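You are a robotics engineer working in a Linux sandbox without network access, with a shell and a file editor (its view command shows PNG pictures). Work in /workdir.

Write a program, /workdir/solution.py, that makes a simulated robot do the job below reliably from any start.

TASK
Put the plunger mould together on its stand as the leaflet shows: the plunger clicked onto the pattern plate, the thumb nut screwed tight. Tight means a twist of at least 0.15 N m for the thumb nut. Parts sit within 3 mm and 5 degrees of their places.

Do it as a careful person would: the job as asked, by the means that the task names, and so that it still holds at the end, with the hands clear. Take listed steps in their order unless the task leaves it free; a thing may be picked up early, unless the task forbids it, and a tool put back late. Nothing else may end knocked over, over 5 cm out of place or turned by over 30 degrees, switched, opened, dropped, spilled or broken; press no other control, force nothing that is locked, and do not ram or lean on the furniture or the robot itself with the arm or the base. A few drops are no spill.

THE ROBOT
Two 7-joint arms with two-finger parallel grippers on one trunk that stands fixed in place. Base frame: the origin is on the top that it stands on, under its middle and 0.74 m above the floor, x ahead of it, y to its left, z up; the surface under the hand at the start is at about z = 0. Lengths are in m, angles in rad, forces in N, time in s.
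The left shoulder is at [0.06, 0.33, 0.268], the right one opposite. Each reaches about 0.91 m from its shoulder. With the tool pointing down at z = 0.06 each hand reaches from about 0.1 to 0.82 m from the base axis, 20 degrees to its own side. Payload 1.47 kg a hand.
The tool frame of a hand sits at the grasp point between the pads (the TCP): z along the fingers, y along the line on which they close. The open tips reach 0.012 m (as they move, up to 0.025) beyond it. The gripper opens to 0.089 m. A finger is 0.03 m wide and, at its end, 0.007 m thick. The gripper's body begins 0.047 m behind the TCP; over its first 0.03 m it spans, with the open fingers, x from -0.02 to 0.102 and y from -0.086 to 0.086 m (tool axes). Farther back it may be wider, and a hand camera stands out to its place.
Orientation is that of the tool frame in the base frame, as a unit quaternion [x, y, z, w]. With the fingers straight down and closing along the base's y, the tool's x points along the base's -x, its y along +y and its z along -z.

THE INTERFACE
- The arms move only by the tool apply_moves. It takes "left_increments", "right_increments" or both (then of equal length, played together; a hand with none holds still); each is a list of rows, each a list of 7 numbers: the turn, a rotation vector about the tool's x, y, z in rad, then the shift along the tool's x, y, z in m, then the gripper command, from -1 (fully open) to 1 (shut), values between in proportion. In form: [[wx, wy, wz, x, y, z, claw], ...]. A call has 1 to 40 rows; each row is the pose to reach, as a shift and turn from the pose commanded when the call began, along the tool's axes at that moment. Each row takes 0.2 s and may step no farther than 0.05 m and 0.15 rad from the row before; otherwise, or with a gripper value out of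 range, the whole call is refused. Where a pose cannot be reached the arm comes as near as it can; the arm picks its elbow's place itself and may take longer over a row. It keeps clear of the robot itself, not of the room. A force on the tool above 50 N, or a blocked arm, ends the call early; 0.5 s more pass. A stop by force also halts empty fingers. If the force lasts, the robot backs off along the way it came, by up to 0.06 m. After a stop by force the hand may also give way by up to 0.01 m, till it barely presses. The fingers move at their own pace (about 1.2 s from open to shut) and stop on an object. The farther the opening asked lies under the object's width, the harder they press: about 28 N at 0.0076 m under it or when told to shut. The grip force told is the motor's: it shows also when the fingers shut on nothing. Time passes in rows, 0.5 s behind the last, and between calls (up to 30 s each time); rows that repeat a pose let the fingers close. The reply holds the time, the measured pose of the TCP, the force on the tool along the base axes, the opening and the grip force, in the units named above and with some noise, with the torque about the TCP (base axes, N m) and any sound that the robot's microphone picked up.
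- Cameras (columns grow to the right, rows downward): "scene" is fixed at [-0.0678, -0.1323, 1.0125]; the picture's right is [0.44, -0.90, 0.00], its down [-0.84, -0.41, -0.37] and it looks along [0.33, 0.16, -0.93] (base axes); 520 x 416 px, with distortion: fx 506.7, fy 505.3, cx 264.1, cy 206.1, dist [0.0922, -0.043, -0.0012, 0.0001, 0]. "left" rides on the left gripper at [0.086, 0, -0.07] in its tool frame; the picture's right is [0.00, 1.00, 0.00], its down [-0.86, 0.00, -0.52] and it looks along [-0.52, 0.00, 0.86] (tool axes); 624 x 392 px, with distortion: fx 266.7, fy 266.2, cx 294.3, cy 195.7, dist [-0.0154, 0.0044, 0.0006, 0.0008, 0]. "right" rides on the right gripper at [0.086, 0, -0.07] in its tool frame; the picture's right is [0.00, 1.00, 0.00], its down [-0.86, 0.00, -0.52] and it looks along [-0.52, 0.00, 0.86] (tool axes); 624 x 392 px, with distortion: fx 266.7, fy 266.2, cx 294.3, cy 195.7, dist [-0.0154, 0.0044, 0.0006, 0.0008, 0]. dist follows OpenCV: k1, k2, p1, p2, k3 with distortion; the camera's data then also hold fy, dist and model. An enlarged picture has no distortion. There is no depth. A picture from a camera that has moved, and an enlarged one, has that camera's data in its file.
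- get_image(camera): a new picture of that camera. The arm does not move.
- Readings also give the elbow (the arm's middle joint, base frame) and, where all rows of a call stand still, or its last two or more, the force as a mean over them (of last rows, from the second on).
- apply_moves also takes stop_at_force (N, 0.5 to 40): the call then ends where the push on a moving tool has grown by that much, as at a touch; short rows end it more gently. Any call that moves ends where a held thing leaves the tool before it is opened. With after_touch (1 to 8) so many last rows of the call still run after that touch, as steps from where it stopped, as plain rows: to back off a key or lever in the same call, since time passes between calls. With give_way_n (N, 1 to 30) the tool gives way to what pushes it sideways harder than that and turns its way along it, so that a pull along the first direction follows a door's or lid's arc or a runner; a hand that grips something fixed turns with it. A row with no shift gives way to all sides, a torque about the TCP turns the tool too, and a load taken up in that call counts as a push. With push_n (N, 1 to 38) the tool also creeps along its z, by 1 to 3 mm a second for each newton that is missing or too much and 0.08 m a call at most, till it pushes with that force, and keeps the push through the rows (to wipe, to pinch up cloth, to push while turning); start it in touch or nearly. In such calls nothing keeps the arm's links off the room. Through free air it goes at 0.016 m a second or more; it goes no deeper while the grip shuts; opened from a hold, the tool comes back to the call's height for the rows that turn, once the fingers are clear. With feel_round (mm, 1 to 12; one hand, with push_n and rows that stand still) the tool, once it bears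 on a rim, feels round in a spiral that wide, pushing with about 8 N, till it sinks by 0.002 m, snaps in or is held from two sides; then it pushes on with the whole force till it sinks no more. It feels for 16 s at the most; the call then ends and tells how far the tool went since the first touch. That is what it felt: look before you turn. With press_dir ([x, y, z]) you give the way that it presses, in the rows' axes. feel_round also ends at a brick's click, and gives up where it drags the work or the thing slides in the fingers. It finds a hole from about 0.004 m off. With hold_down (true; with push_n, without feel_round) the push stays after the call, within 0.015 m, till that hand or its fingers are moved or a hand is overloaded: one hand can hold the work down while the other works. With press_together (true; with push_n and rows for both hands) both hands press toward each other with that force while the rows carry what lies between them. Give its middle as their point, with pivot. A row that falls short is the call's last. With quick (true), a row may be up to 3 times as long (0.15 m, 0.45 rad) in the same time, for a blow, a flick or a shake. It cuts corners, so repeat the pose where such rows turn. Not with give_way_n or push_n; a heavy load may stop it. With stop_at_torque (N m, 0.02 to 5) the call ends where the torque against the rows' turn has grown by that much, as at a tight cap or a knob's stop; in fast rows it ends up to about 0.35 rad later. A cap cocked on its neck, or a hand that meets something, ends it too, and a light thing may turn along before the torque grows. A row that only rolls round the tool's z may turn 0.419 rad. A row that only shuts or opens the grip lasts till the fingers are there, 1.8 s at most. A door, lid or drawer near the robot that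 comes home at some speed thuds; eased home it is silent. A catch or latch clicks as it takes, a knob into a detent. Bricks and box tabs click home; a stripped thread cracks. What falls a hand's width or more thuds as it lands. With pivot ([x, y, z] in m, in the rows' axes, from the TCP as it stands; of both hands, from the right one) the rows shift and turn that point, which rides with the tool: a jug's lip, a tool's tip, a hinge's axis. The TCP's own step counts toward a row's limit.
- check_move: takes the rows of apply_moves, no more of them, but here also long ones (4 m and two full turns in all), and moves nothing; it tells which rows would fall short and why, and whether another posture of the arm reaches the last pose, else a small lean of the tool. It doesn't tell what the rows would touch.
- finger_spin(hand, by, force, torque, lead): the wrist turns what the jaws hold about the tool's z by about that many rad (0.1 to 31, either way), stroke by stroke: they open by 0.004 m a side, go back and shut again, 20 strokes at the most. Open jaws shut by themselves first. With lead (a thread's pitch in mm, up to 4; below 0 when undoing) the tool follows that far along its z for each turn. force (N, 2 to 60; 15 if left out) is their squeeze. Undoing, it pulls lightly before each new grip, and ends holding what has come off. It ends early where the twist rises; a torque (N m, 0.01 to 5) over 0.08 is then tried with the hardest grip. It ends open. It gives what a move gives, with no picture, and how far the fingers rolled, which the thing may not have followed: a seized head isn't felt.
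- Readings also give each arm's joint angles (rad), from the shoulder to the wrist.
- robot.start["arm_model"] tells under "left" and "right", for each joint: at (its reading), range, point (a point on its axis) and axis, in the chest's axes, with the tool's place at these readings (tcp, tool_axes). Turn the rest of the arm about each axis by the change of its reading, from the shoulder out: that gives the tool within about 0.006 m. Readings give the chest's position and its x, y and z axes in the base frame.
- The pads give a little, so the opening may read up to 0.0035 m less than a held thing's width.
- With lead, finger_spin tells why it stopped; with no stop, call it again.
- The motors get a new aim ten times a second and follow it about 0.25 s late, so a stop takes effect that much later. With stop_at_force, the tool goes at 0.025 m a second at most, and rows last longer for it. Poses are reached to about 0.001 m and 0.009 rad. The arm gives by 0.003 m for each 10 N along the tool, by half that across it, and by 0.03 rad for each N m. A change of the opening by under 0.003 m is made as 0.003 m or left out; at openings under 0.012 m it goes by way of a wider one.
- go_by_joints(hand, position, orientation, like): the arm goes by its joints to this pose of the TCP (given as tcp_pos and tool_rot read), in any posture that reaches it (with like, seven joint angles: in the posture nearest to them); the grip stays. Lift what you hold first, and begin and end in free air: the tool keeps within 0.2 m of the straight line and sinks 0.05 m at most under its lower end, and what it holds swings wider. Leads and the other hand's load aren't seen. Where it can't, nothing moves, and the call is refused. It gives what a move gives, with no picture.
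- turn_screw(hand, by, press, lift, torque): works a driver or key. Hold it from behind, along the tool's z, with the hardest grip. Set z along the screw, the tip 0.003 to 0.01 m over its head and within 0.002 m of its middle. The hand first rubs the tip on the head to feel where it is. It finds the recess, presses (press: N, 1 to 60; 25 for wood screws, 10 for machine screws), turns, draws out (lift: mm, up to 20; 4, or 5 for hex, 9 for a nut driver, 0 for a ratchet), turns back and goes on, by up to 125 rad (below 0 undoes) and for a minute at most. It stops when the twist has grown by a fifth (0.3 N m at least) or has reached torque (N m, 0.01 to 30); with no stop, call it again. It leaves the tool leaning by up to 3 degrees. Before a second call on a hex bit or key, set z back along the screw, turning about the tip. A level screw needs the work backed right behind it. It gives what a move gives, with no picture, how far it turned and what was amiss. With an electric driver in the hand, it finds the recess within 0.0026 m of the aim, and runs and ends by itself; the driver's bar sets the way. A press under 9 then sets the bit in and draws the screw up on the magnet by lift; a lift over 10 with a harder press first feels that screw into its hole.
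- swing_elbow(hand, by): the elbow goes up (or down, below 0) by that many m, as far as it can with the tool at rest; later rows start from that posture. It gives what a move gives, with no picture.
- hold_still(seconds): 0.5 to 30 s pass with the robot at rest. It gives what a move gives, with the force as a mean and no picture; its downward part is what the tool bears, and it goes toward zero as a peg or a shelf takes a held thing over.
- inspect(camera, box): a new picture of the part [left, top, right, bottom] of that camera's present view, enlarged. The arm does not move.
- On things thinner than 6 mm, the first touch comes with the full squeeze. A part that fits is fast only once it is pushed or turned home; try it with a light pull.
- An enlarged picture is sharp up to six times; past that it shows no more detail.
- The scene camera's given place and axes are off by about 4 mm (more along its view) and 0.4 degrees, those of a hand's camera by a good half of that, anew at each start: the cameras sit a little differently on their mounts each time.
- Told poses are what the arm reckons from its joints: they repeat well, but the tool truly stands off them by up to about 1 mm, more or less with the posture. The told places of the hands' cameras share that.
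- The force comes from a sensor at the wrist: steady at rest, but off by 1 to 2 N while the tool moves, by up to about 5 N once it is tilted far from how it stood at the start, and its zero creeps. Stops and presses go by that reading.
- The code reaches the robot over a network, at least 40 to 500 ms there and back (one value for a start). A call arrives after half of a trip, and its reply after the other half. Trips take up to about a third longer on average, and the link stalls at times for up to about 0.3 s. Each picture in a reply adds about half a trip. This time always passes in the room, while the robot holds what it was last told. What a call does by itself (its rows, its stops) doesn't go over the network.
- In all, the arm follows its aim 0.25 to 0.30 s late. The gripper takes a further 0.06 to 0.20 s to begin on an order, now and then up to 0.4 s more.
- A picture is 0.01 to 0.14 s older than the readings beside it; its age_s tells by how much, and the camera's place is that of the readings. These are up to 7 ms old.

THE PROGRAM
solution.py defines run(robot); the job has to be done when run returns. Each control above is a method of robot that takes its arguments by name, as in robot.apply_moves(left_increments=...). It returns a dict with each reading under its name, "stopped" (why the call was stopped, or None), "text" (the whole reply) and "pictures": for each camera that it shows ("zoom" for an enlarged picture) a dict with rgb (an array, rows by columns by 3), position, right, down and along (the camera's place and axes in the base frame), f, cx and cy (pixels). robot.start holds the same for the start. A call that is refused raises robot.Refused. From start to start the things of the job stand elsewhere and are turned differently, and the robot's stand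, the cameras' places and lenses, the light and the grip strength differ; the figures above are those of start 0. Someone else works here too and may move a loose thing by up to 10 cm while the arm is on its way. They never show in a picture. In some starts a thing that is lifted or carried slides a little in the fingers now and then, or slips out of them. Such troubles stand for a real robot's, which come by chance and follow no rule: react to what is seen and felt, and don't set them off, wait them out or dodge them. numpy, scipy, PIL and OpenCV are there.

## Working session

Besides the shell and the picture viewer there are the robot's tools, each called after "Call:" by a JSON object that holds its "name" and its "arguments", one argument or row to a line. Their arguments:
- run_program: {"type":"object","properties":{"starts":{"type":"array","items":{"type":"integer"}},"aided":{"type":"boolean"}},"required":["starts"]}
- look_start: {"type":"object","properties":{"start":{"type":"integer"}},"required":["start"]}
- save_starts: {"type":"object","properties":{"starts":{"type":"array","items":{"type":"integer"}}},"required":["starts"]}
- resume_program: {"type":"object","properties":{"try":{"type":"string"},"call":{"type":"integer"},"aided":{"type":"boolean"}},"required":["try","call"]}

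Start 0 reads:
t: 0.0
left_tcp_pos: [0.4306, 0.1692, 0.3019]
left_tool_rot: [0.0, 1.0, 0.0, 0.0]
left_ft_force: [0.0, 0.0, 0.0]
left_wrist_torque: [0.0, 0.0, 0.0]
left_finger_gap: 0.0889
left_grip_force: 0.0
left_joint angles: [0.691, -0.262, -0.25, 2.093, -0.066, 1.306, -2.674]
left_elbow: [0.0482, 0.3568, 0.564]
right_tcp_pos: [0.4165, -0.2011, 0.2691]
right_tool_rot: [-0.002, 1.0, -0.001, 0.001]
right_ft_force: [0.0, 0.0, 0.0]
right_wrist_torque: [0.0, 0.0, 0.0]
right_finger_gap: 0.0889
right_grip_force: 0.1
right_joint angles: [1.396, -0.552, -0.864, 2.236, -0.428, 1.312, -2.416]
right_elbow: [0.0779, -0.4599, 0.5349]
chest position: [0.0, 0.0002, 0.268]
chest axes: [[1.0, 0.0, 0.0], [0.0, 1.0, 0.0], [0.0, 0.0, 1.0]]
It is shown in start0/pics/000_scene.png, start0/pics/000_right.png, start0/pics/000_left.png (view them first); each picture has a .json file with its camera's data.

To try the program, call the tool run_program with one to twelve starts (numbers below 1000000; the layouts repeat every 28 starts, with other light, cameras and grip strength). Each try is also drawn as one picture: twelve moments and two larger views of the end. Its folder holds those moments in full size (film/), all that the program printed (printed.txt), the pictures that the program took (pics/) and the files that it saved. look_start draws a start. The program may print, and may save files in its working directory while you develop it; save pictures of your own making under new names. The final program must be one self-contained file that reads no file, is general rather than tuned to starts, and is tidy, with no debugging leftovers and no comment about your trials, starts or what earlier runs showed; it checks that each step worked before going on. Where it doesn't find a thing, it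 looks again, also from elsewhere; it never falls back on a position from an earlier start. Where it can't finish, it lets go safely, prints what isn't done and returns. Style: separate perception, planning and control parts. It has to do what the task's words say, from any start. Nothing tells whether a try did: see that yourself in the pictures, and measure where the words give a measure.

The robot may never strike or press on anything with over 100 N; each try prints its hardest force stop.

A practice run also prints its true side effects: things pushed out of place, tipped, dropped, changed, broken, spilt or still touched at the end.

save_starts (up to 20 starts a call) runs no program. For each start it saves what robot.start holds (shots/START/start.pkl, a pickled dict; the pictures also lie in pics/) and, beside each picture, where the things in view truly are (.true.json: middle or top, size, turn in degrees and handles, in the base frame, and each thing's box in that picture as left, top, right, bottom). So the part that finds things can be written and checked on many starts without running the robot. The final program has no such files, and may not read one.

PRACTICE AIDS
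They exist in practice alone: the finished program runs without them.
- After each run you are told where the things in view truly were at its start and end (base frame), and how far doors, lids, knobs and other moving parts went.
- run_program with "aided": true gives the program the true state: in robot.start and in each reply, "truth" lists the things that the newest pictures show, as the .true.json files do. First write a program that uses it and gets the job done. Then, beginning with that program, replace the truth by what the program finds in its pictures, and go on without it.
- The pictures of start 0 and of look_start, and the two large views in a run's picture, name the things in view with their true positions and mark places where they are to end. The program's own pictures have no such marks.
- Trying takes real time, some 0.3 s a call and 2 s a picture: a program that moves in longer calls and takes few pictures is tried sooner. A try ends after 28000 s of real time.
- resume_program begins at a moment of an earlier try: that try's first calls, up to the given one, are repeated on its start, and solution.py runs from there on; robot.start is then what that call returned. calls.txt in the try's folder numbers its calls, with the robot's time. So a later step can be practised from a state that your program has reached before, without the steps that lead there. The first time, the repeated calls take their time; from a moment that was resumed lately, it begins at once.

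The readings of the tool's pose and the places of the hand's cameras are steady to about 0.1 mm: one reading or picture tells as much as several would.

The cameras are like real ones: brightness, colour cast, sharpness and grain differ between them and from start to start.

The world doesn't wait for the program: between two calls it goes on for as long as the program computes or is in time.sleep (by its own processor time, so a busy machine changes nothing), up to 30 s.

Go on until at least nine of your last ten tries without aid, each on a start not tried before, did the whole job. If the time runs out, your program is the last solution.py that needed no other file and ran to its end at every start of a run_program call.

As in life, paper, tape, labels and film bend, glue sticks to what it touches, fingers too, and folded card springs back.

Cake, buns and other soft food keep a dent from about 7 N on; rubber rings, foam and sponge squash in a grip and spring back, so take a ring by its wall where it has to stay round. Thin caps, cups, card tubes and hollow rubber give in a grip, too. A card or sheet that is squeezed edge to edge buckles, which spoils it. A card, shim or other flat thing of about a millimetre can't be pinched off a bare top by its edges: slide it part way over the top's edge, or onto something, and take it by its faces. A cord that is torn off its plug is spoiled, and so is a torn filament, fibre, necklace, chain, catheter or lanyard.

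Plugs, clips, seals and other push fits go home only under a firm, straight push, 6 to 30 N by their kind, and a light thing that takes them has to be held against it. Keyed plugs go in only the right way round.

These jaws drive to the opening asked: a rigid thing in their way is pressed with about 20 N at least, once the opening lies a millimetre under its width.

```bash
cd /workdir; ls -laR . | head -50; cat start0/pics/*.json; nproc; free -g; python3 -c "import cv2, scipy, numpy; print(cv2.__version__, scipy.__version__, numpy.__version__)"
```

```text
.:
total 16
drwxr-xr-x  4 agent agent 4096 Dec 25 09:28 .
drwxr-xr-x 22 root  root  4096 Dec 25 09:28 ..
drwxr-xr-x  2 agent agent 4096 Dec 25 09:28 pics
drwxr-xr-x  3 agent agent 4096 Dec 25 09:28 start0

./pics:
total 8
drwxr-xr-x 2 agent agent 4096 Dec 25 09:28 .
drwxr-xr-x 4 agent agent 4096 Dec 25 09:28 ..

./start0:
total 12
drwxr-xr-x 3 agent agent 4096 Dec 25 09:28 .
drwxr-xr-x 4 agent agent 4096 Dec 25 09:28 ..
drwxr-xr-x 2 agent agent 4096 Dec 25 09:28 pics

./start0/pics:
total 900
drwxr-xr-x 2 agent agent   4096 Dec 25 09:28 .
drwxr-xr-x 3 agent agent   4096 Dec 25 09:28 ..
-rw-r--r-- 1 agent agent    271 Jan  1  1970 000_left.json
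-rw-r--r-- 1 agent agent 280389 Jan  1  1970 000_left.png
-rw-r--r-- 1 agent agent    276 Jan  1  1970 000_right.json
-rw-r--r-- 1 agent agent 333738 Jan  1  1970 000_right.png
-rw-r--r-- 1 agent agent    277 Jan  1  1970 000_scene.json
-rw-r--r-- 1 agent agent 281183 Jan  1  1970 000_scene.png
{"position": [0.3443, 0.1701, 0.3719], "right": [-0.0005, 1.0, -0.0003], "down": [0.8558, 0.0006, 0.5173], "along": [0.5173, 0.0, -0.8558], "f": 266.7, "cx": 294.3, "cy": 195.7, "fy": 266.2, "dist": [-0.0154, 0.0044, 0.0006, 0.0008, 0], "model": "radial", "age_s": 0.104}{"position": [0.3306, -0.2012, 0.3386], "right": [-0.0028, 1.0, -0.0021], "down": [0.8549, 0.0034, 0.5187], "along": [0.5187, -0.0003, -0.8549], "f": 266.7, "cx": 294.3, "cy": 195.7, "fy": 266.2, "dist": [-0.0154, 0.0044, 0.0006, 0.0008, 0], "model": "radial", "age_s": 0.083}{"position": [-0.0678, -0.1323, 1.0125], "right": [0.4356, -0.9001, 0.0], "down": [-0.8368, -0.405, -0.3684], "along": [0.3316, 0.1605, -0.9297], "f": 506.7, "cx": 264.1, "cy": 206.1, "fy": 505.3, "dist": [0.0922, -0.043, -0.0012, 0.0001, 0], "model": "radial", "age_s": 0.074}2
               total        used        free      shared  buff/cache   available
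Mem:               3           0           3           0           0           3
Swap:              0           0           0
4.12.0 1.16.1 2.3.5
```

View /workdir/start0/pics/000_scene.png

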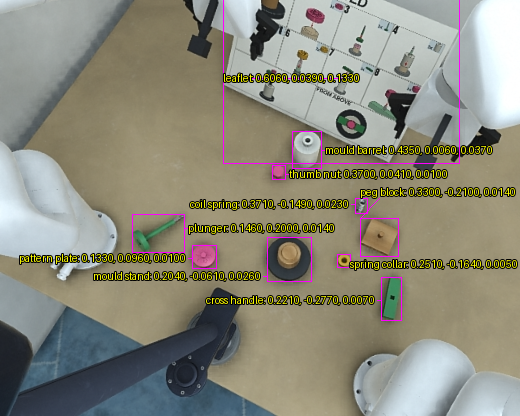

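View /workdir/start0/pics/000_right.png

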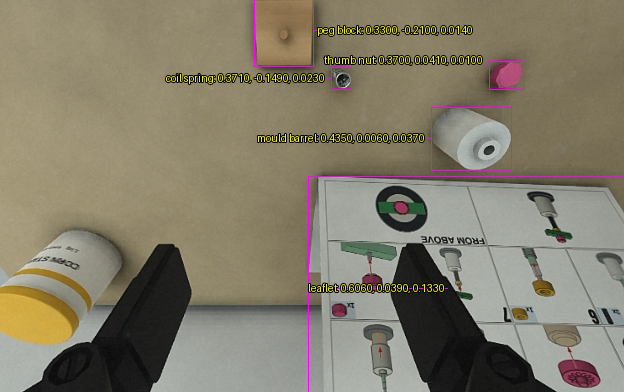

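View /workdir/start0/pics/000_left.png

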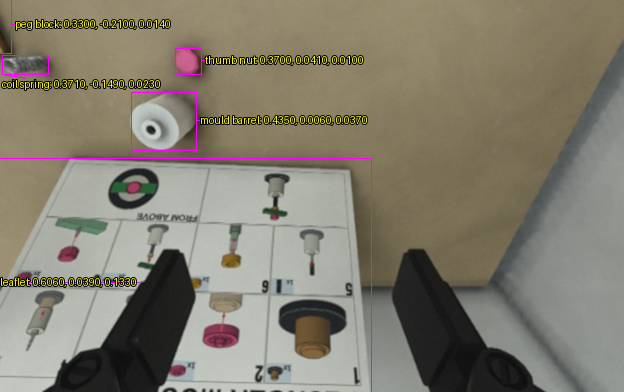

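Call:
{"name": "save_starts", "arguments": {
  "starts": [0,1,2,3,4,5,6,7,8,9,10,11,12,13]
}}

```text
shots/0: start.pkl, pics/000_scene.true.json, pics/000_right.true.json, pics/000_left.true.json
shots/1: start.pkl, pics/000_scene.true.json, pics/000_right.true.json, pics/000_left.true.json
shots/2: start.pkl, pics/000_scene.true.json, pics/000_right.true.json, pics/000_left.true.json
shots/3: start.pkl, pics/000_scene.true.json, pics/000_right.true.json, pics/000_left.true.json
shots/4: start.pkl, pics/000_scene.true.json, pics/000_right.true.json, pics/000_left.true.json
shots/5: start.pkl, pics/000_scene.true.json, pics/000_right.true.json, pics/000_left.true.json
shots/6: start.pkl, pics/000_scene.true.json, pics/000_right.true.json, pics/000_left.true.json
shots/7: start.pkl, pics/000_scene.true.json, pics/000_right.true.json, pics/000_left.true.json
shots/8: start.pkl, pics/000_scene.true.json, pics/000_right.true.json, pics/000_left.true.json
shots/9: start.pkl, pics/000_scene.true.json, pics/000_right.true.json, pics/000_left.true.json
shots/10: start.pkl, pics/000_scene.true.json, pics/000_right.true.json, pics/000_left.true.json
shots/11: start.pkl, pics/000_scene.true.json, pics/000_right.true.json, pics/000_left.true.json
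shots/12: start.pkl, pics/000_scene.true.json, pics/000_right.true.json, pics/000_left.true.json
shots/13: start.pkl, pics/000_scene.true.json, pics/000_right.true.json, pics/000_left.true.json
```

```bash
cd /workdir; ls -R shots | head -40; cat shots/0/pics/*scene*.true.json; python3 -c "
import pickle
d=pickle.load(open('shots/0/start.pkl','rb'))
for k,v in d.items():
    if k!='pictures': print(k, v)
for k,v in d['pictures'].items(): print(k, {a:(b if a!='rgb' else b.shape) for a,b in v.items()})
"
```

```text
shots:
0
1
10
11
12
13
2
3
4
5
6
7
8
9

shots/0:
pics
start.pkl

shots/0/pics:
000_left.json
000_left.png
000_left.true.json
000_right.json
000_right.png
000_right.true.json
000_scene.json
000_scene.png
000_scene.true.json

shots/1:
pics
start.pkl

shots/1/pics:
000_left.json
000_left.png
000_left.true.json
000_right.json
{"time_s": 0.0, "things": [{"name": "mould stand", "centre": [0.204, -0.061, 0.026], "size": [0.09, 0.09, 0.052], "yaw": -71.0, "tilt": 0, "foot_top_z": [0.0, 0.052], "box": [267, 237, 311, 281]}, {"name": "pattern plate", "centre": [0.133, 0.096, 0.01], "size": [0.047, 0.047, 0.019], "yaw": 44.0, "tilt": 0, "foot_top_z": [0.0, 0.019], "box": [192, 245, 216, 268]}, {"name": "mould barrel", "centre": [0.435, 0.006, 0.037], "size": [0.055, 0.055, 0.074], "yaw": -175.0, "tilt": 0, "foot_top_z": [0.0, 0.074], "box": [292, 131, 321, 168]}, {"name": "coil spring", "centre": [0.371, -0.149, 0.023], "size": [0.016, 0.015, 0.045], "yaw": -141.0, "tilt": 0, "foot_top_z": [0.0, 0.045], "box": [355, 198, 367, 213]}, {"name": "spring collar", "centre": [0.251, -0.164, 0.005], "size": [0.024, 0.024, 0.01], "yaw": 29.0, "tilt": 0, "foot_top_z": [0.0, 0.01], "box": [337, 254, 350, 267]}, {"name": "cross handle", "centre": [0.221, -0.277, 0.007], "size": [0.08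, 0.022, 0.014], "yaw": -170.0, "tilt": 0, "foot_top_z": [0.0, 0.014], "box": [381, 277, 401, 320]}, {"name": "plunger", "centre": [0.146, 0.2, 0.014], "size": [0.047, 0.047, 0.11], "yaw": -114.0, "tilt": 102, "foot_top_z": [-0.023, 0.051], "box": [132, 214, 184, 252]}, {"name": "thumb nut", "centre": [0.37, 0.041, 0.01], "size": [0.027, 0.027, 0.019], "yaw": 131.0, "tilt": 0, "foot_top_z": [0.0, 0.019], "box": [272, 165, 285, 179]}, {"name": "peg block", "centre": [0.33, -0.21, 0.014], "size": [0.06, 0.06, 0.028], "yaw": -90.0, "tilt": 0, "foot_top_z": [0.0, 0.028], "box": [360, 218, 398, 256]}, {"name": "leaflet", "centre": [0.606, 0.039, 0.133], "size": [0.42, 0.193, 0.265], "yaw": -93.0, "tilt": 0, "foot_top_z": [0.0, 0.265], "box": [223, -8, 459, 163]}]}stopped None
text t: 0.0
left_tcp_pos: [0.4306, 0.1692, 0.3019]
left_tool_rot: [0.0, 1.0, 0.0, 0.0]
left_ft_force: [0.0, 0.0, 0.0]
left_wrist_torque: [0.0, 0.0, 0.0]
left_finger_gap: 0.0889
left_grip_force: 0.0
left_joint angles: [0.691, -0.262, -0.25, 2.093, -0.066, 1.306, -2.674]
left_elbow: [0.0482, 0.3568, 0.564]
right_tcp_pos: [0.4165, -0.2011, 0.2691]
right_tool_rot: [-0.002, 1.0, -0.001, 0.001]
right_ft_force: [0.0, 0.0, 0.0]
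right_wrist_torque: [0.0, 0.0, 0.0]
right_finger_gap: 0.0889
right_grip_force: 0.1
right_joint angles: [1.396, -0.552, -0.864, 2.236, -0.428, 1.312, -2.416]
right_elbow: [0.0779, -0.4599, 0.5349]
chest position: [0.0, 0.0002, 0.268]
chest axes: [[1.0, 0.0, 0.0], [0.0, 1.0, 0.0], [0.0, 0.0, 1.0]]
t 0.0
left_tcp_pos [0.4306, 0.1692, 0.3019]
left_tool_rot [0.0, 1.0, 0.0, 0.0]
left_ft_force [0.0, 0.0, 0.0]
left_wrist_torque [0.0, 0.0, 0.0]
left_finger_gap 0.0889
left_grip_force 0.0
left_joint angles [0.691, -0.262, -0.25, 2.093, -0.066, 1.306, -2.674]
left_elbow [0.0482, 0.3568, 0.564]
right_tcp_pos [0.4165, -0.2011, 0.2691]
right_tool_rot [-0.002, 1.0, -0.001, 0.001]
right_ft_force [0.0, 0.0, 0.0]
right_wrist_torque [0.0, 0.0, 0.0]
right_finger_gap 0.0889
right_grip_force 0.1
right_joint angles [1.396, -0.552, -0.864, 2.236, -0.428, 1.312, -2.416]
right_elbow [0.0779, -0.4599, 0.5349]
chest position [0.0, 0.0002, 0.268]
chest axes [[1.0, 0.0, 0.0], [0.0, 1.0, 0.0], [0.0, 0.0, 1.0]]
arm_model {'left': {'at': [0.69132, -0.2625, -0.24888, 2.09195, -0.06597, 1.30516, -2.67367], 'range': [[-3.05433, 3.05433], [-2.02458, 2.05949], [-3.05433, 3.05433], [-0.05236, 3.15905], [-3.05433, 3.05433], [-1.65806, 3.10669], [-3.05433, 3.05433]], 'point': [[0.06, 0.33, 0.0], [0.06, 0.33, 0.0], [0.0014, 0.3785, 0.283], [0.0475, 0.3571, 0.2962], [0.3629, 0.2034, 0.2808], [0.3629, 0.2034, 0.2808], [0.4307, 0.1691, 0.1838]], 'axis': [[0.0, 0.0, -1.0], [0.6376, 0.7704, 0.0], [0.1999, -0.1654, -0.9658], [0.4347, 0.8983, -0.0639], [-0.8611, 0.4354, 0.2627], [0.4511, 0.8925, -0.0003], [0.0003, 0.0002, 1.0]], 'slides': [False, False, False, False, False, False, False], 'tcp': [0.4307, 0.1691, 0.034], 'tool_axes': [[-1.0, 0.0001, 0.0003], [0.0001, 1.0, -0.0002], [-0.0003, -0.0002, -1.0]]}, 'right': {'at':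 [1.39626, -0.5524, -0.86359, 2.23489, -0.42813, 1.31196, -2.41519], 'range': [[-3.05433, 3.05433], [-2.02458, 2.05949], [-3.05433, 3.05433], [-0.05236, 3.15905], [-3.05433, 3.05433], [-1.65806, 3.10669], [-3.05433, 3.05433]], 'point': [[0.06, -0.33, 0.0], [0.06, -0.33, 0.0], [0.0333, -0.4814, 0.2495], [0.0777, -0.4597, 0.2674], [0.3595, -0.2512, 0.2478], [0.3595, -0.2512, 0.2478], [0.4163, -0.2007, 0.1508]], 'axis': [[0.0, 0.0, 1.0], [-0.9848, 0.1736, 0.0], [-0.0911, -0.5168, 0.8513], [-0.5275, 0.7501, 0.3989], [0.7213, 0.6435, -0.2562], [-0.6662, 0.7457, -0.0026], [0.0015, -0.0021, -1.0]], 'slides': [False, False, False, False, False, False, False], 'tcp': [0.4165, -0.2011, 0.001], 'tool_axes': [[-1.0, -0.0027, -0.0015], [-0.0027, 1.0, -0.0021], [0.0015, -0.0021, -1.0]]}}
scene {'position': array([-0.0678, -0.1323,  1.0125]), 'right': array([ 0.4356, -0.9001,  0.    ]), 'down': array([-0.8368, -0.405 , -0.3684]), 'along': array([ 0.3316,  0.1605, -0.9297]), 'f': 506.7, 'cx': 264.1, 'cy': 206.1, 'fy': 505.3, 'dist': array([ 0.0922, -0.043 , -0.0012,  0.0001,  0.    ]), 'model': 'radial', 'age_s': 0.074, 'rgb': (416, 520, 3)}
right {'position': array([ 0.3306, -0.2012,  0.3386]), 'right': array([-0.0028,  1.    , -0.0021]), 'down': array([0.8549, 0.0034, 0.5187]), 'along': array([ 5.187e-01, -3.000e-04, -8.549e-01]), 'f': 266.7, 'cx': 294.3, 'cy': 195.7, 'fy': 266.2, 'dist': array([-0.0154,  0.0044,  0.0006,  0.0008,  0.    ]), 'model': 'radial', 'age_s': 0.083, 'rgb': (392, 624, 3)}
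left {'position': array([0.3443, 0.1701, 0.3719]), 'right': array([-5.e-04,  1.e+00, -3.e-04]), 'down': array([8.558e-01, 6.000e-04, 5.173e-01]), 'along': array([ 0.5173,  0.    , -0.8558]), 'f': 266.7, 'cx': 294.3, 'cy': 195.7, 'fy': 266.2, 'dist': array([-0.0154,  0.0044,  0.0006,  0.0008,  0.    ]), 'model': 'radial', 'age_s': 0.104, 'rgb': (392, 624, 3)}
```

Call:
{"name": "save_starts", "arguments": {
  "starts": [14,15,16,17,18,19,20,21,22,23,24,25,26,27]
}}

```text
shots/14: start.pkl, pics/000_scene.true.json, pics/000_right.true.json, pics/000_left.true.json
shots/15: start.pkl, pics/000_scene.true.json, pics/000_right.true.json, pics/000_left.true.json
shots/16: start.pkl, pics/000_scene.true.json, pics/000_right.true.json, pics/000_left.true.json
shots/17: start.pkl, pics/000_scene.true.json, pics/000_right.true.json, pics/000_left.true.json
shots/18: start.pkl, pics/000_scene.true.json, pics/000_right.true.json, pics/000_left.true.json
shots/19: start.pkl, pics/000_scene.true.json, pics/000_right.true.json, pics/000_left.true.json
shots/20: start.pkl, pics/000_scene.true.json, pics/000_right.true.json, pics/000_left.true.json
shots/21: start.pkl, pics/000_scene.true.json, pics/000_right.true.json, pics/000_left.true.json
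shots/22: start.pkl, pics/000_scene.true.json, pics/000_right.true.json, pics/000_left.true.json
shots/23: start.pkl, pics/000_scene.true.json, pics/000_right.true.json, pics/000_left.true.json
shots/24: start.pkl, pics/000_scene.true.json, pics/000_right.true.json, pics/000_left.true.json
shots/25: start.pkl, pics/000_scene.true.json, pics/000_right.true.json, pics/000_left.true.json
shots/26: start.pkl, pics/000_scene.true.json, pics/000_right.true.json, pics/000_left.true.json
shots/27: start.pkl, pics/000_scene.true.json, pics/000_right.true.json, pics/000_left.true.json
```

```bash
cd /workdir; cat > solution.py <<'EOF'
import numpy as np
def run(robot):
    r = robot.inspect(camera="scene", box=[215, 0, 470, 170])
    r = robot.inspect(camera="scene", box=[230, 0, 350, 100])
    r = robot.inspect(camera="scene", box=[320, 20, 440, 120])
    r = robot.inspect(camera="scene", box=[290, 80, 410, 170])
    r = robot.inspect(camera="scene", box=[120, 190, 230, 280])
    r = robot.inspect(camera="scene", box=[250, 200, 360, 290])
    r = robot.inspect(camera="scene", box=[320, 190, 420, 325])
    r = robot.inspect(camera="scene", box=[255, 120, 335, 190])
    print(r["text"])
    print(r["pictures"]["zoom"].keys())
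    for h,s in (("left",1),("right",-1)):
        rows=[[0,0,0,0.02*i,s*0.03*i,0,-1] for i in range(1,9)]
        r=robot.apply_moves(**{h+"_increments":rows})
        print(r["text"])
        print(r.keys(), r["pictures"].keys())
    r = robot.inspect(camera="scene", box=[215, 0, 470, 170])
    r = robot.inspect(camera="scene", box=[230, 0, 350, 100])
    r = robot.inspect(camera="scene", box=[320, 20, 440, 120])
    r = robot.inspect(camera="scene", box=[290, 80, 410, 170])
EOF
```

```text
(no output)
```

Call:
{"name": "run_program", "arguments": {
  "starts": [0],
  "aided": true
}}

```text
start 0: the program ran to its end; ended at 11 s after 14 calls; force stops 0; side effects: none; picture: runs/003_start0/film.png
truly, at the start (base frame, m): mould stand middle [0.204, -0.061, 0.026], turned -71.0 degrees; pattern plate middle [0.133, 0.096, 0.01], turned 44.0 degrees; mould barrel middle [0.435, 0.006, 0.037], turned -175.0 degrees; coil spring middle [0.371, -0.149, 0.023], turned -141.0 degrees; spring collar middle [0.251, -0.164, 0.005], turned 29.0 degrees; cross handle middle [0.221, -0.277, 0.007], turned -170.0 degrees; plunger middle [0.146, 0.2, 0.014], turned -114.0 degrees; thumb nut middle [0.37, 0.041, 0.01], turned 131.0 degrees; peg block middle [0.33, -0.21, 0.014], turned -90.0 degrees; leaflet middle [0.606, 0.039, 0.133], turned -93.0 degrees
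truly, at the end (base frame, m): mould stand middle [0.204, -0.061, 0.026], turned -71.0 degrees; pattern plate middle [0.133, 0.096, 0.01], turned 44.0 degrees; mould barrel middle [0.435, 0.006, 0.037], turned -175.0 degrees; coil spring middle [0.371, -0.149, 0.023], turned -141.0 degrees; spring collar middle [0.251, -0.164, 0.005], turned 29.0 degrees; cross handle middle [0.221, -0.277, 0.007], turned -170.0 degrees; plunger middle [0.146, 0.2, 0.014], turned -114.0 degrees; thumb nut middle [0.37, 0.041, 0.01], turned 131.0 degrees; peg block middle [0.33, -0.21, 0.014], turned -90.0 degrees
 -0.4599, 0.5349]
left joints allow a turn about the tool's z of: [1.571, -6.283]
the left forearm leant on something, up to 65 N
chest position: [0.0, 0.0002, 0.268]
chest axes: [[1.0, 0.0001, 0.0], [-0.0001, 1.0, 0.0002], [0.0, -0.0002, 1.0]]
hardest press of base, trunk or arm so far: 62 N
stops so far: 1
stopped in row 8 (left hand): the arm was blocked (forearm on something outside); the commanded pose is now the measured one
dict_keys(['stopped', 'text', 't', 'left_tcp_pos', 'left_tool_rot', 'left_ft_force', 'left_wrist_torque', 'left_finger_gap', 'left_grip_force', 'left_joint angles', 'left_elbow', 'right_tcp_pos', 'right_tool_rot', 'right_ft_force', 'right_wrist_torque', 'right_finger_gap', 'right_grip_force', 'right_joint angles', 'right_elbow', "left joints allow a turn about the tool's z of", 'the left forearm leant on something, up to 65 N', 'chest position', 'chest axes', 'hardest press of base, trunk or arm so far', 'stops so far', 'stopped in row 8 (left hand)', 'truth', 'pictures']) dict_keys([])
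t: 8.7
left_tcp_pos: [0.2829, 0.3878, 0.2997]
left_tool_rot: [0.0, 1.0, 0.0, 0.0]
left_ft_force: [-0.1, -0.1, 0.2]
left_wrist_torque: [0.02, -0.01, 0.01]
left_finger_gap: 0.0889
left_grip_force: 0.1
left_joint angles: [0.579, -1.056, -0.485, 2.498, -0.419, 1.641, -2.847]
left_elbow: [-0.1211, 0.4779, 0.4529]
right_tcp_pos: [0.257, -0.4412, 0.2687]
right_tool_rot: [-0.001, 1.0, 0.0, 0.003]
right_ft_force: [0.0, -0.2, 0.2]
right_wrist_torque: [0.02, 0.0, 0.0]
right_finger_gap: 0.0889
right_grip_force: 0.0
right_joint angles: [0.759, -1.386, -0.661, 2.555, -0.682, 1.847, -2.747]
right_elbow: [-0.1213, -0.5461, 0.363]
right joints allow a turn about the tool's z of: [6.283, -1.222]
the left forearm leant on something, up to 40 N
chest position: [0.0, 0.0002, 0.268]
chest axes: [[1.0, 0.0, 0.0], [0.0, 1.0, 0.0001], [0.0, -0.0001, 1.0]]
hardest press of base, trunk or arm so far: 62 N
stops so far: 1
dict_keys(['stopped', 'text', 't', 'left_tcp_pos', 'left_tool_rot', 'left_ft_force', 'left_wrist_torque', 'left_finger_gap', 'left_grip_force', 'left_joint angles', 'left_elbow', 'right_tcp_pos', 'right_tool_rot', 'right_ft_force', 'right_wrist_torque', 'right_finger_gap', 'right_grip_force', 'right_joint angles', 'right_elbow', "right joints allow a turn about the tool's z of", 'the left forearm leant on something, up to 40 N', 'chest position', 'chest axes', 'hardest press of base, trunk or arm so far', 'stops so far', 'truth', 'pictures']) dict_keys([])
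```

View /workdir/runs/003_start0/film.png

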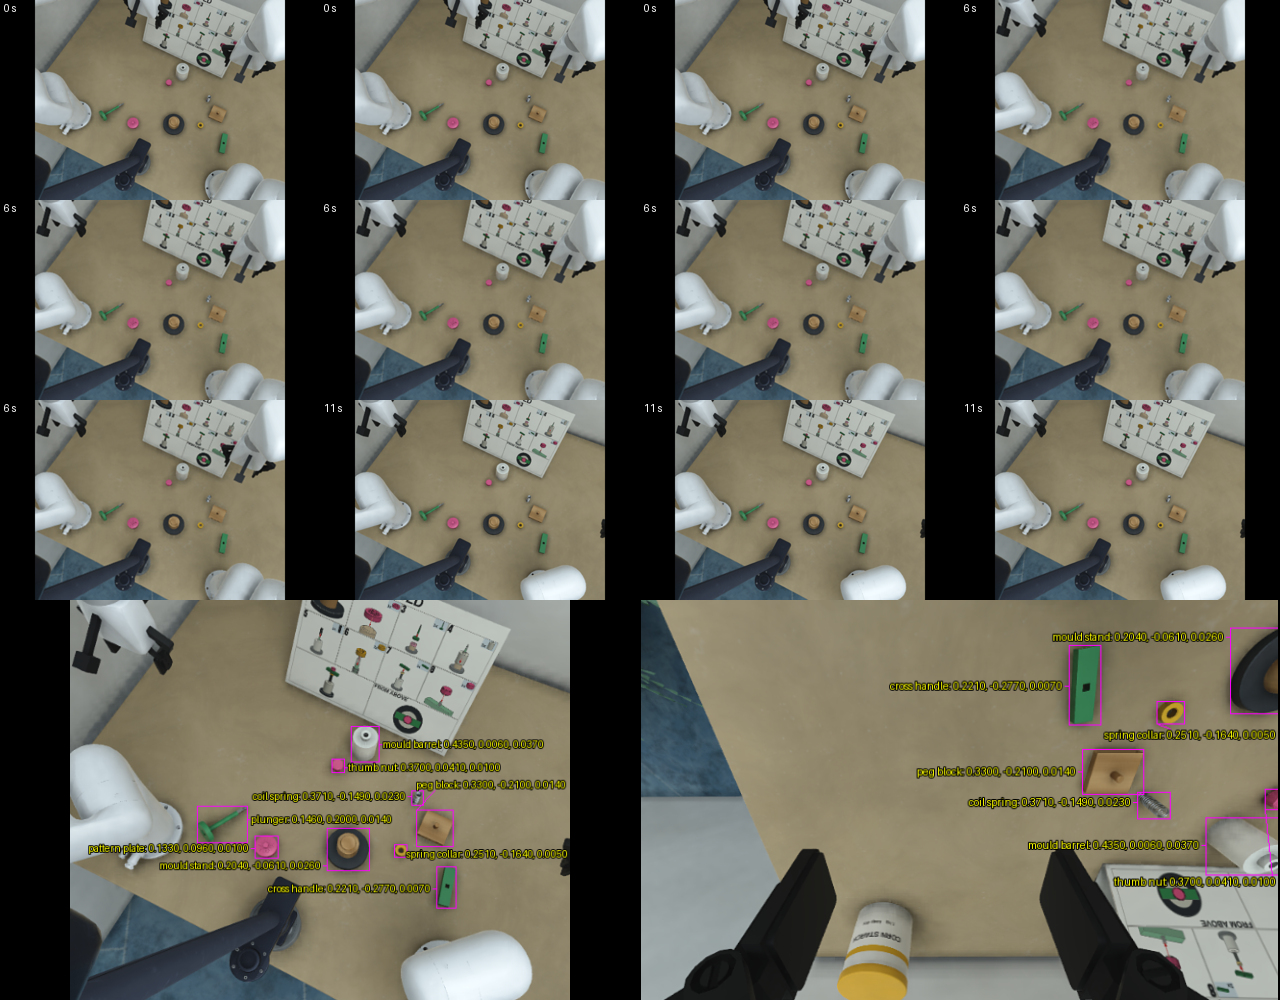

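```bash
cd /workdir; ls -R runs/003_start0; cat runs/003_start0/calls.txt; cat runs/003_start0/printed.txt | head -60; python3 -c "
from PIL import Image; import glob
for f in sorted(glob.glob('runs/003_start0/*/*.png')): print(f, Image.open(f).size)"
```

```text
runs/003_start0:
calls.txt
film
film.png
pics
printed.txt
solution.py

runs/003_start0/film:
00_0s.png
01_0s.png
02_0s.png
03_6s.png
04_6s.png
05_6s.png
06_6s.png
07_6s.png
08_6s.png
09_11s.png
10_11s.png
11_11s.png

runs/003_start0/pics:
000_left.json
000_left.png
000_right.json
000_right.png
000_scene.json
000_scene.png
001_zoom.json
001_zoom.png
002_zoom.json
002_zoom.png
003_zoom.json
003_zoom.png
004_zoom.json
004_zoom.png
005_zoom.json
005_zoom.png
006_zoom.json
006_zoom.png
007_zoom.json
007_zoom.png
008_zoom.json
008_zoom.png
012_zoom.json
012_zoom.png
013_zoom.json
013_zoom.png
014_zoom.json
014_zoom.png
015_zoom.json
015_zoom.png
1 0.2 s inspect
2 0.6 s inspect
3 1.1 s inspect
4 1.5 s inspect
5 1.9 s inspect
6 2.4 s inspect
7 2.8 s inspect
8 3.3 s inspect
9 6.2 s apply_moves
10 8.7 s apply_moves
11 8.9 s inspect
12 9.3 s inspect
13 9.8 s inspect
14 10.2 s inspect
5.96 times; it has an f, cx and cy of its own
dict_keys(['position', 'right', 'down', 'along', 'f', 'cx', 'cy', 'age_s', 'rgb'])
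t: 6.2
left_tcp_pos: [0.2832, 0.388, 0.2997]
left_tool_rot: [0.0, 1.0, 0.001, -0.001]
left_ft_force: [0.5, 0.3, 0.0]
left_wrist_torque: [-0.05, 0.05, 0.01]
left_finger_gap: 0.0889
left_grip_force: 0.1
left_joint angles: [0.581, -1.054, -0.487, 2.498, -0.421, 1.639, -2.847]
left_elbow: [-0.1211, 0.4779, 0.4529]
right_tcp_pos: [0.4166, -0.201, 0.269]
right_tool_rot: [-0.002, 1.0, -0.001, 0.001]
right_ft_force: [-0.1, 0.2, 0.3]
right_wrist_torque: [-0.04, -0.02, 0.0]
right_finger_gap: 0.0889
right_grip_force: 0.0
right_joint angles: [1.396, -0.552, -0.864, 2.234, -0.428, 1.312, -2.416]
right_elbow: [0.0779, -0.4599, 0.5349]
left joints allow a turn about the tool's z of: [1.571, -6.283]
the left forearm leant on something, up to 65 N
chest position: [0.0, 0.0002, 0.268]
chest axes: [[1.0, 0.0001, 0.0], [-0.0001, 1.0, 0.0002], [0.0, -0.0002, 1.0]]
hardest press of base, trunk or arm so far: 62 N
stops so far: 1
stopped in row 8 (left hand): the arm was blocked (forearm on something outside); the commanded pose is now the measured one
dict_keys(['stopped', 'text', 't', 'left_tcp_pos', 'left_tool_rot', 'left_ft_force', 'left_wrist_torque', 'left_finger_gap', 'left_grip_force', 'left_joint angles', 'left_elbow', 'right_tcp_pos', 'right_tool_rot', 'right_ft_force', 'right_wrist_torque', 'right_finger_gap', 'right_grip_force', 'right_joint angles', 'right_elbow', "left joints allow a turn about the tool's z of", 'the left forearm leant on something, up to 65 N', 'chest position', 'chest axes', 'hardest press of base, trunk or arm so far', 'stops so far', 'stopped in row 8 (left hand)', 'truth', 'pictures']) dict_keys([])
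t: 8.7
left_tcp_pos: [0.2829, 0.3878, 0.2997]
left_tool_rot: [0.0, 1.0, 0.0, 0.0]
left_ft_force: [-0.1, -0.1, 0.2]
left_wrist_torque: [0.02, -0.01, 0.01]
left_finger_gap: 0.0889
left_grip_force: 0.1
left_joint angles: [0.579, -1.056, -0.485, 2.498, -0.419, 1.641, -2.847]
left_elbow: [-0.1211, 0.4779, 0.4529]
right_tcp_pos: [0.257, -0.4412, 0.2687]
right_tool_rot: [-0.001, 1.0, 0.0, 0.003]
right_ft_force: [0.0, -0.2, 0.2]
right_wrist_torque: [0.02, 0.0, 0.0]
right_finger_gap: 0.0889
right_grip_force: 0.0
right_joint angles: [0.759, -1.386, -0.661, 2.555, -0.682, 1.847, -2.747]
right_elbow: [-0.1213, -0.5461, 0.363]
right joints allow a turn about the tool's z of: [6.283, -1.222]
the left forearm leant on something, up to 40 N
chest position: [0.0, 0.0002, 0.268]
chest axes: [[1.0, 0.0, 0.0], [0.0, 1.0, 0.0001], [0.0, -0.0001, 1.0]]
hardest press of base, trunk or arm so far: 62 N
stops so far: 1
dict_keys(['stopped', 'text', 't', 'left_tcp_pos', 'left_tool_rot', 'left_ft_force', 'left_wrist_torque', 'left_finger_gap', 'left_grip_force', 'left_joint angles', 'left_elbow', 'right_tcp_pos', 'right_tool_rot', 'right_ft_force', 'right_wrist_torque', 'right_finger_gap', 'right_grip_force', 'right_joint angles', 'right_elbow', "right joints allow a turn about the tool's z of", 'the left forearm leant on something, up to 40 N', 'chest position', 'chest axes', 'hardest press of base, trunk or arm so far', 'stops so far', 'truth', 'pictures']) dict_keys([])
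runs/003_start0/film/00_0s.png (640, 400)
runs/003_start0/film/01_0s.png (640, 400)
runs/003_start0/film/02_0s.png (640, 400)
runs/003_start0/film/03_6s.png (640, 400)
runs/003_start0/film/04_6s.png (640, 400)
runs/003_start0/film/05_6s.png (640, 400)
runs/003_start0/film/06_6s.png (640, 400)
runs/003_start0/film/07_6s.png (640, 400)
runs/003_start0/film/08_6s.png (640, 400)
runs/003_start0/film/09_11s.png (640, 400)
runs/003_start0/film/10_11s.png (640, 400)
runs/003_start0/film/11_11s.png (640, 400)
runs/003_start0/pics/000_left.png (624, 392)
runs/003_start0/pics/000_right.png (624, 392)
runs/003_start0/pics/000_scene.png (520, 416)
runs/003_start0/pics/001_zoom.png (520, 417)
runs/003_start0/pics/002_zoom.png (520, 417)
runs/003_start0/pics/003_zoom.png (520, 417)
runs/003_start0/pics/004_zoom.png (520, 417)
runs/003_start0/pics/005_zoom.png (520, 417)
runs/003_start0/pics/006_zoom.png (520, 417)
runs/003_start0/pics/007_zoom.png (520, 417)
runs/003_start0/pics/008_zoom.png (520, 417)
runs/003_start0/pics/012_zoom.png (520, 417)
runs/003_start0/pics/013_zoom.png (520, 417)
runs/003_start0/pics/014_zoom.png (520, 417)
runs/003_start0/pics/015_zoom.png (520, 417)
```

```bash
cd /workdir; cat > mont.py <<'EOF'
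import sys
from PIL import Image, ImageDraw
def mont(files,out,cols=3,scale=1.0,rot=0):
    ims=[Image.open(f).convert('RGB').rotate(rot,expand=True) for f in files]
    w=int(max(i.size[0] for i in ims)*scale);h=int(max(i.size[1] for i in ims)*scale)
    rows=(len(ims)+cols-1)//cols
    M=Image.new('RGB',(w*cols,h*rows))
    for k,(i,f) in enumerate(zip(ims,files)):
        i=i.resize((int(i.size[0]*scale),int(i.size[1]*scale)),Image.LANCZOS)
        ImageDraw.Draw(i).text((3,3),'/'.join(f.replace('/pics','').split('/')[-2:]),fill=(255,255,0))
        M.paste(i,((k%cols)*w,(k//cols)*h))
    M.save(out)
if __name__=='__main__':
    mont(sys.argv[4:],sys.argv[1],int(sys.argv[2]),float(sys.argv[3]))
EOF
mkdir -p v; P=runs/003_start0/pics; python3 mont.py v/a.png 2 1.4 $P/012_zoom.png $P/013_zoom.png $P/014_zoom.png $P/015_zoom.png; python3 mont.py v/b.png 2 1.4 $P/005_zoom.png $P/006_zoom.png $P/007_zoom.png $P/008_zoom.png
```

```text
(no output)
```

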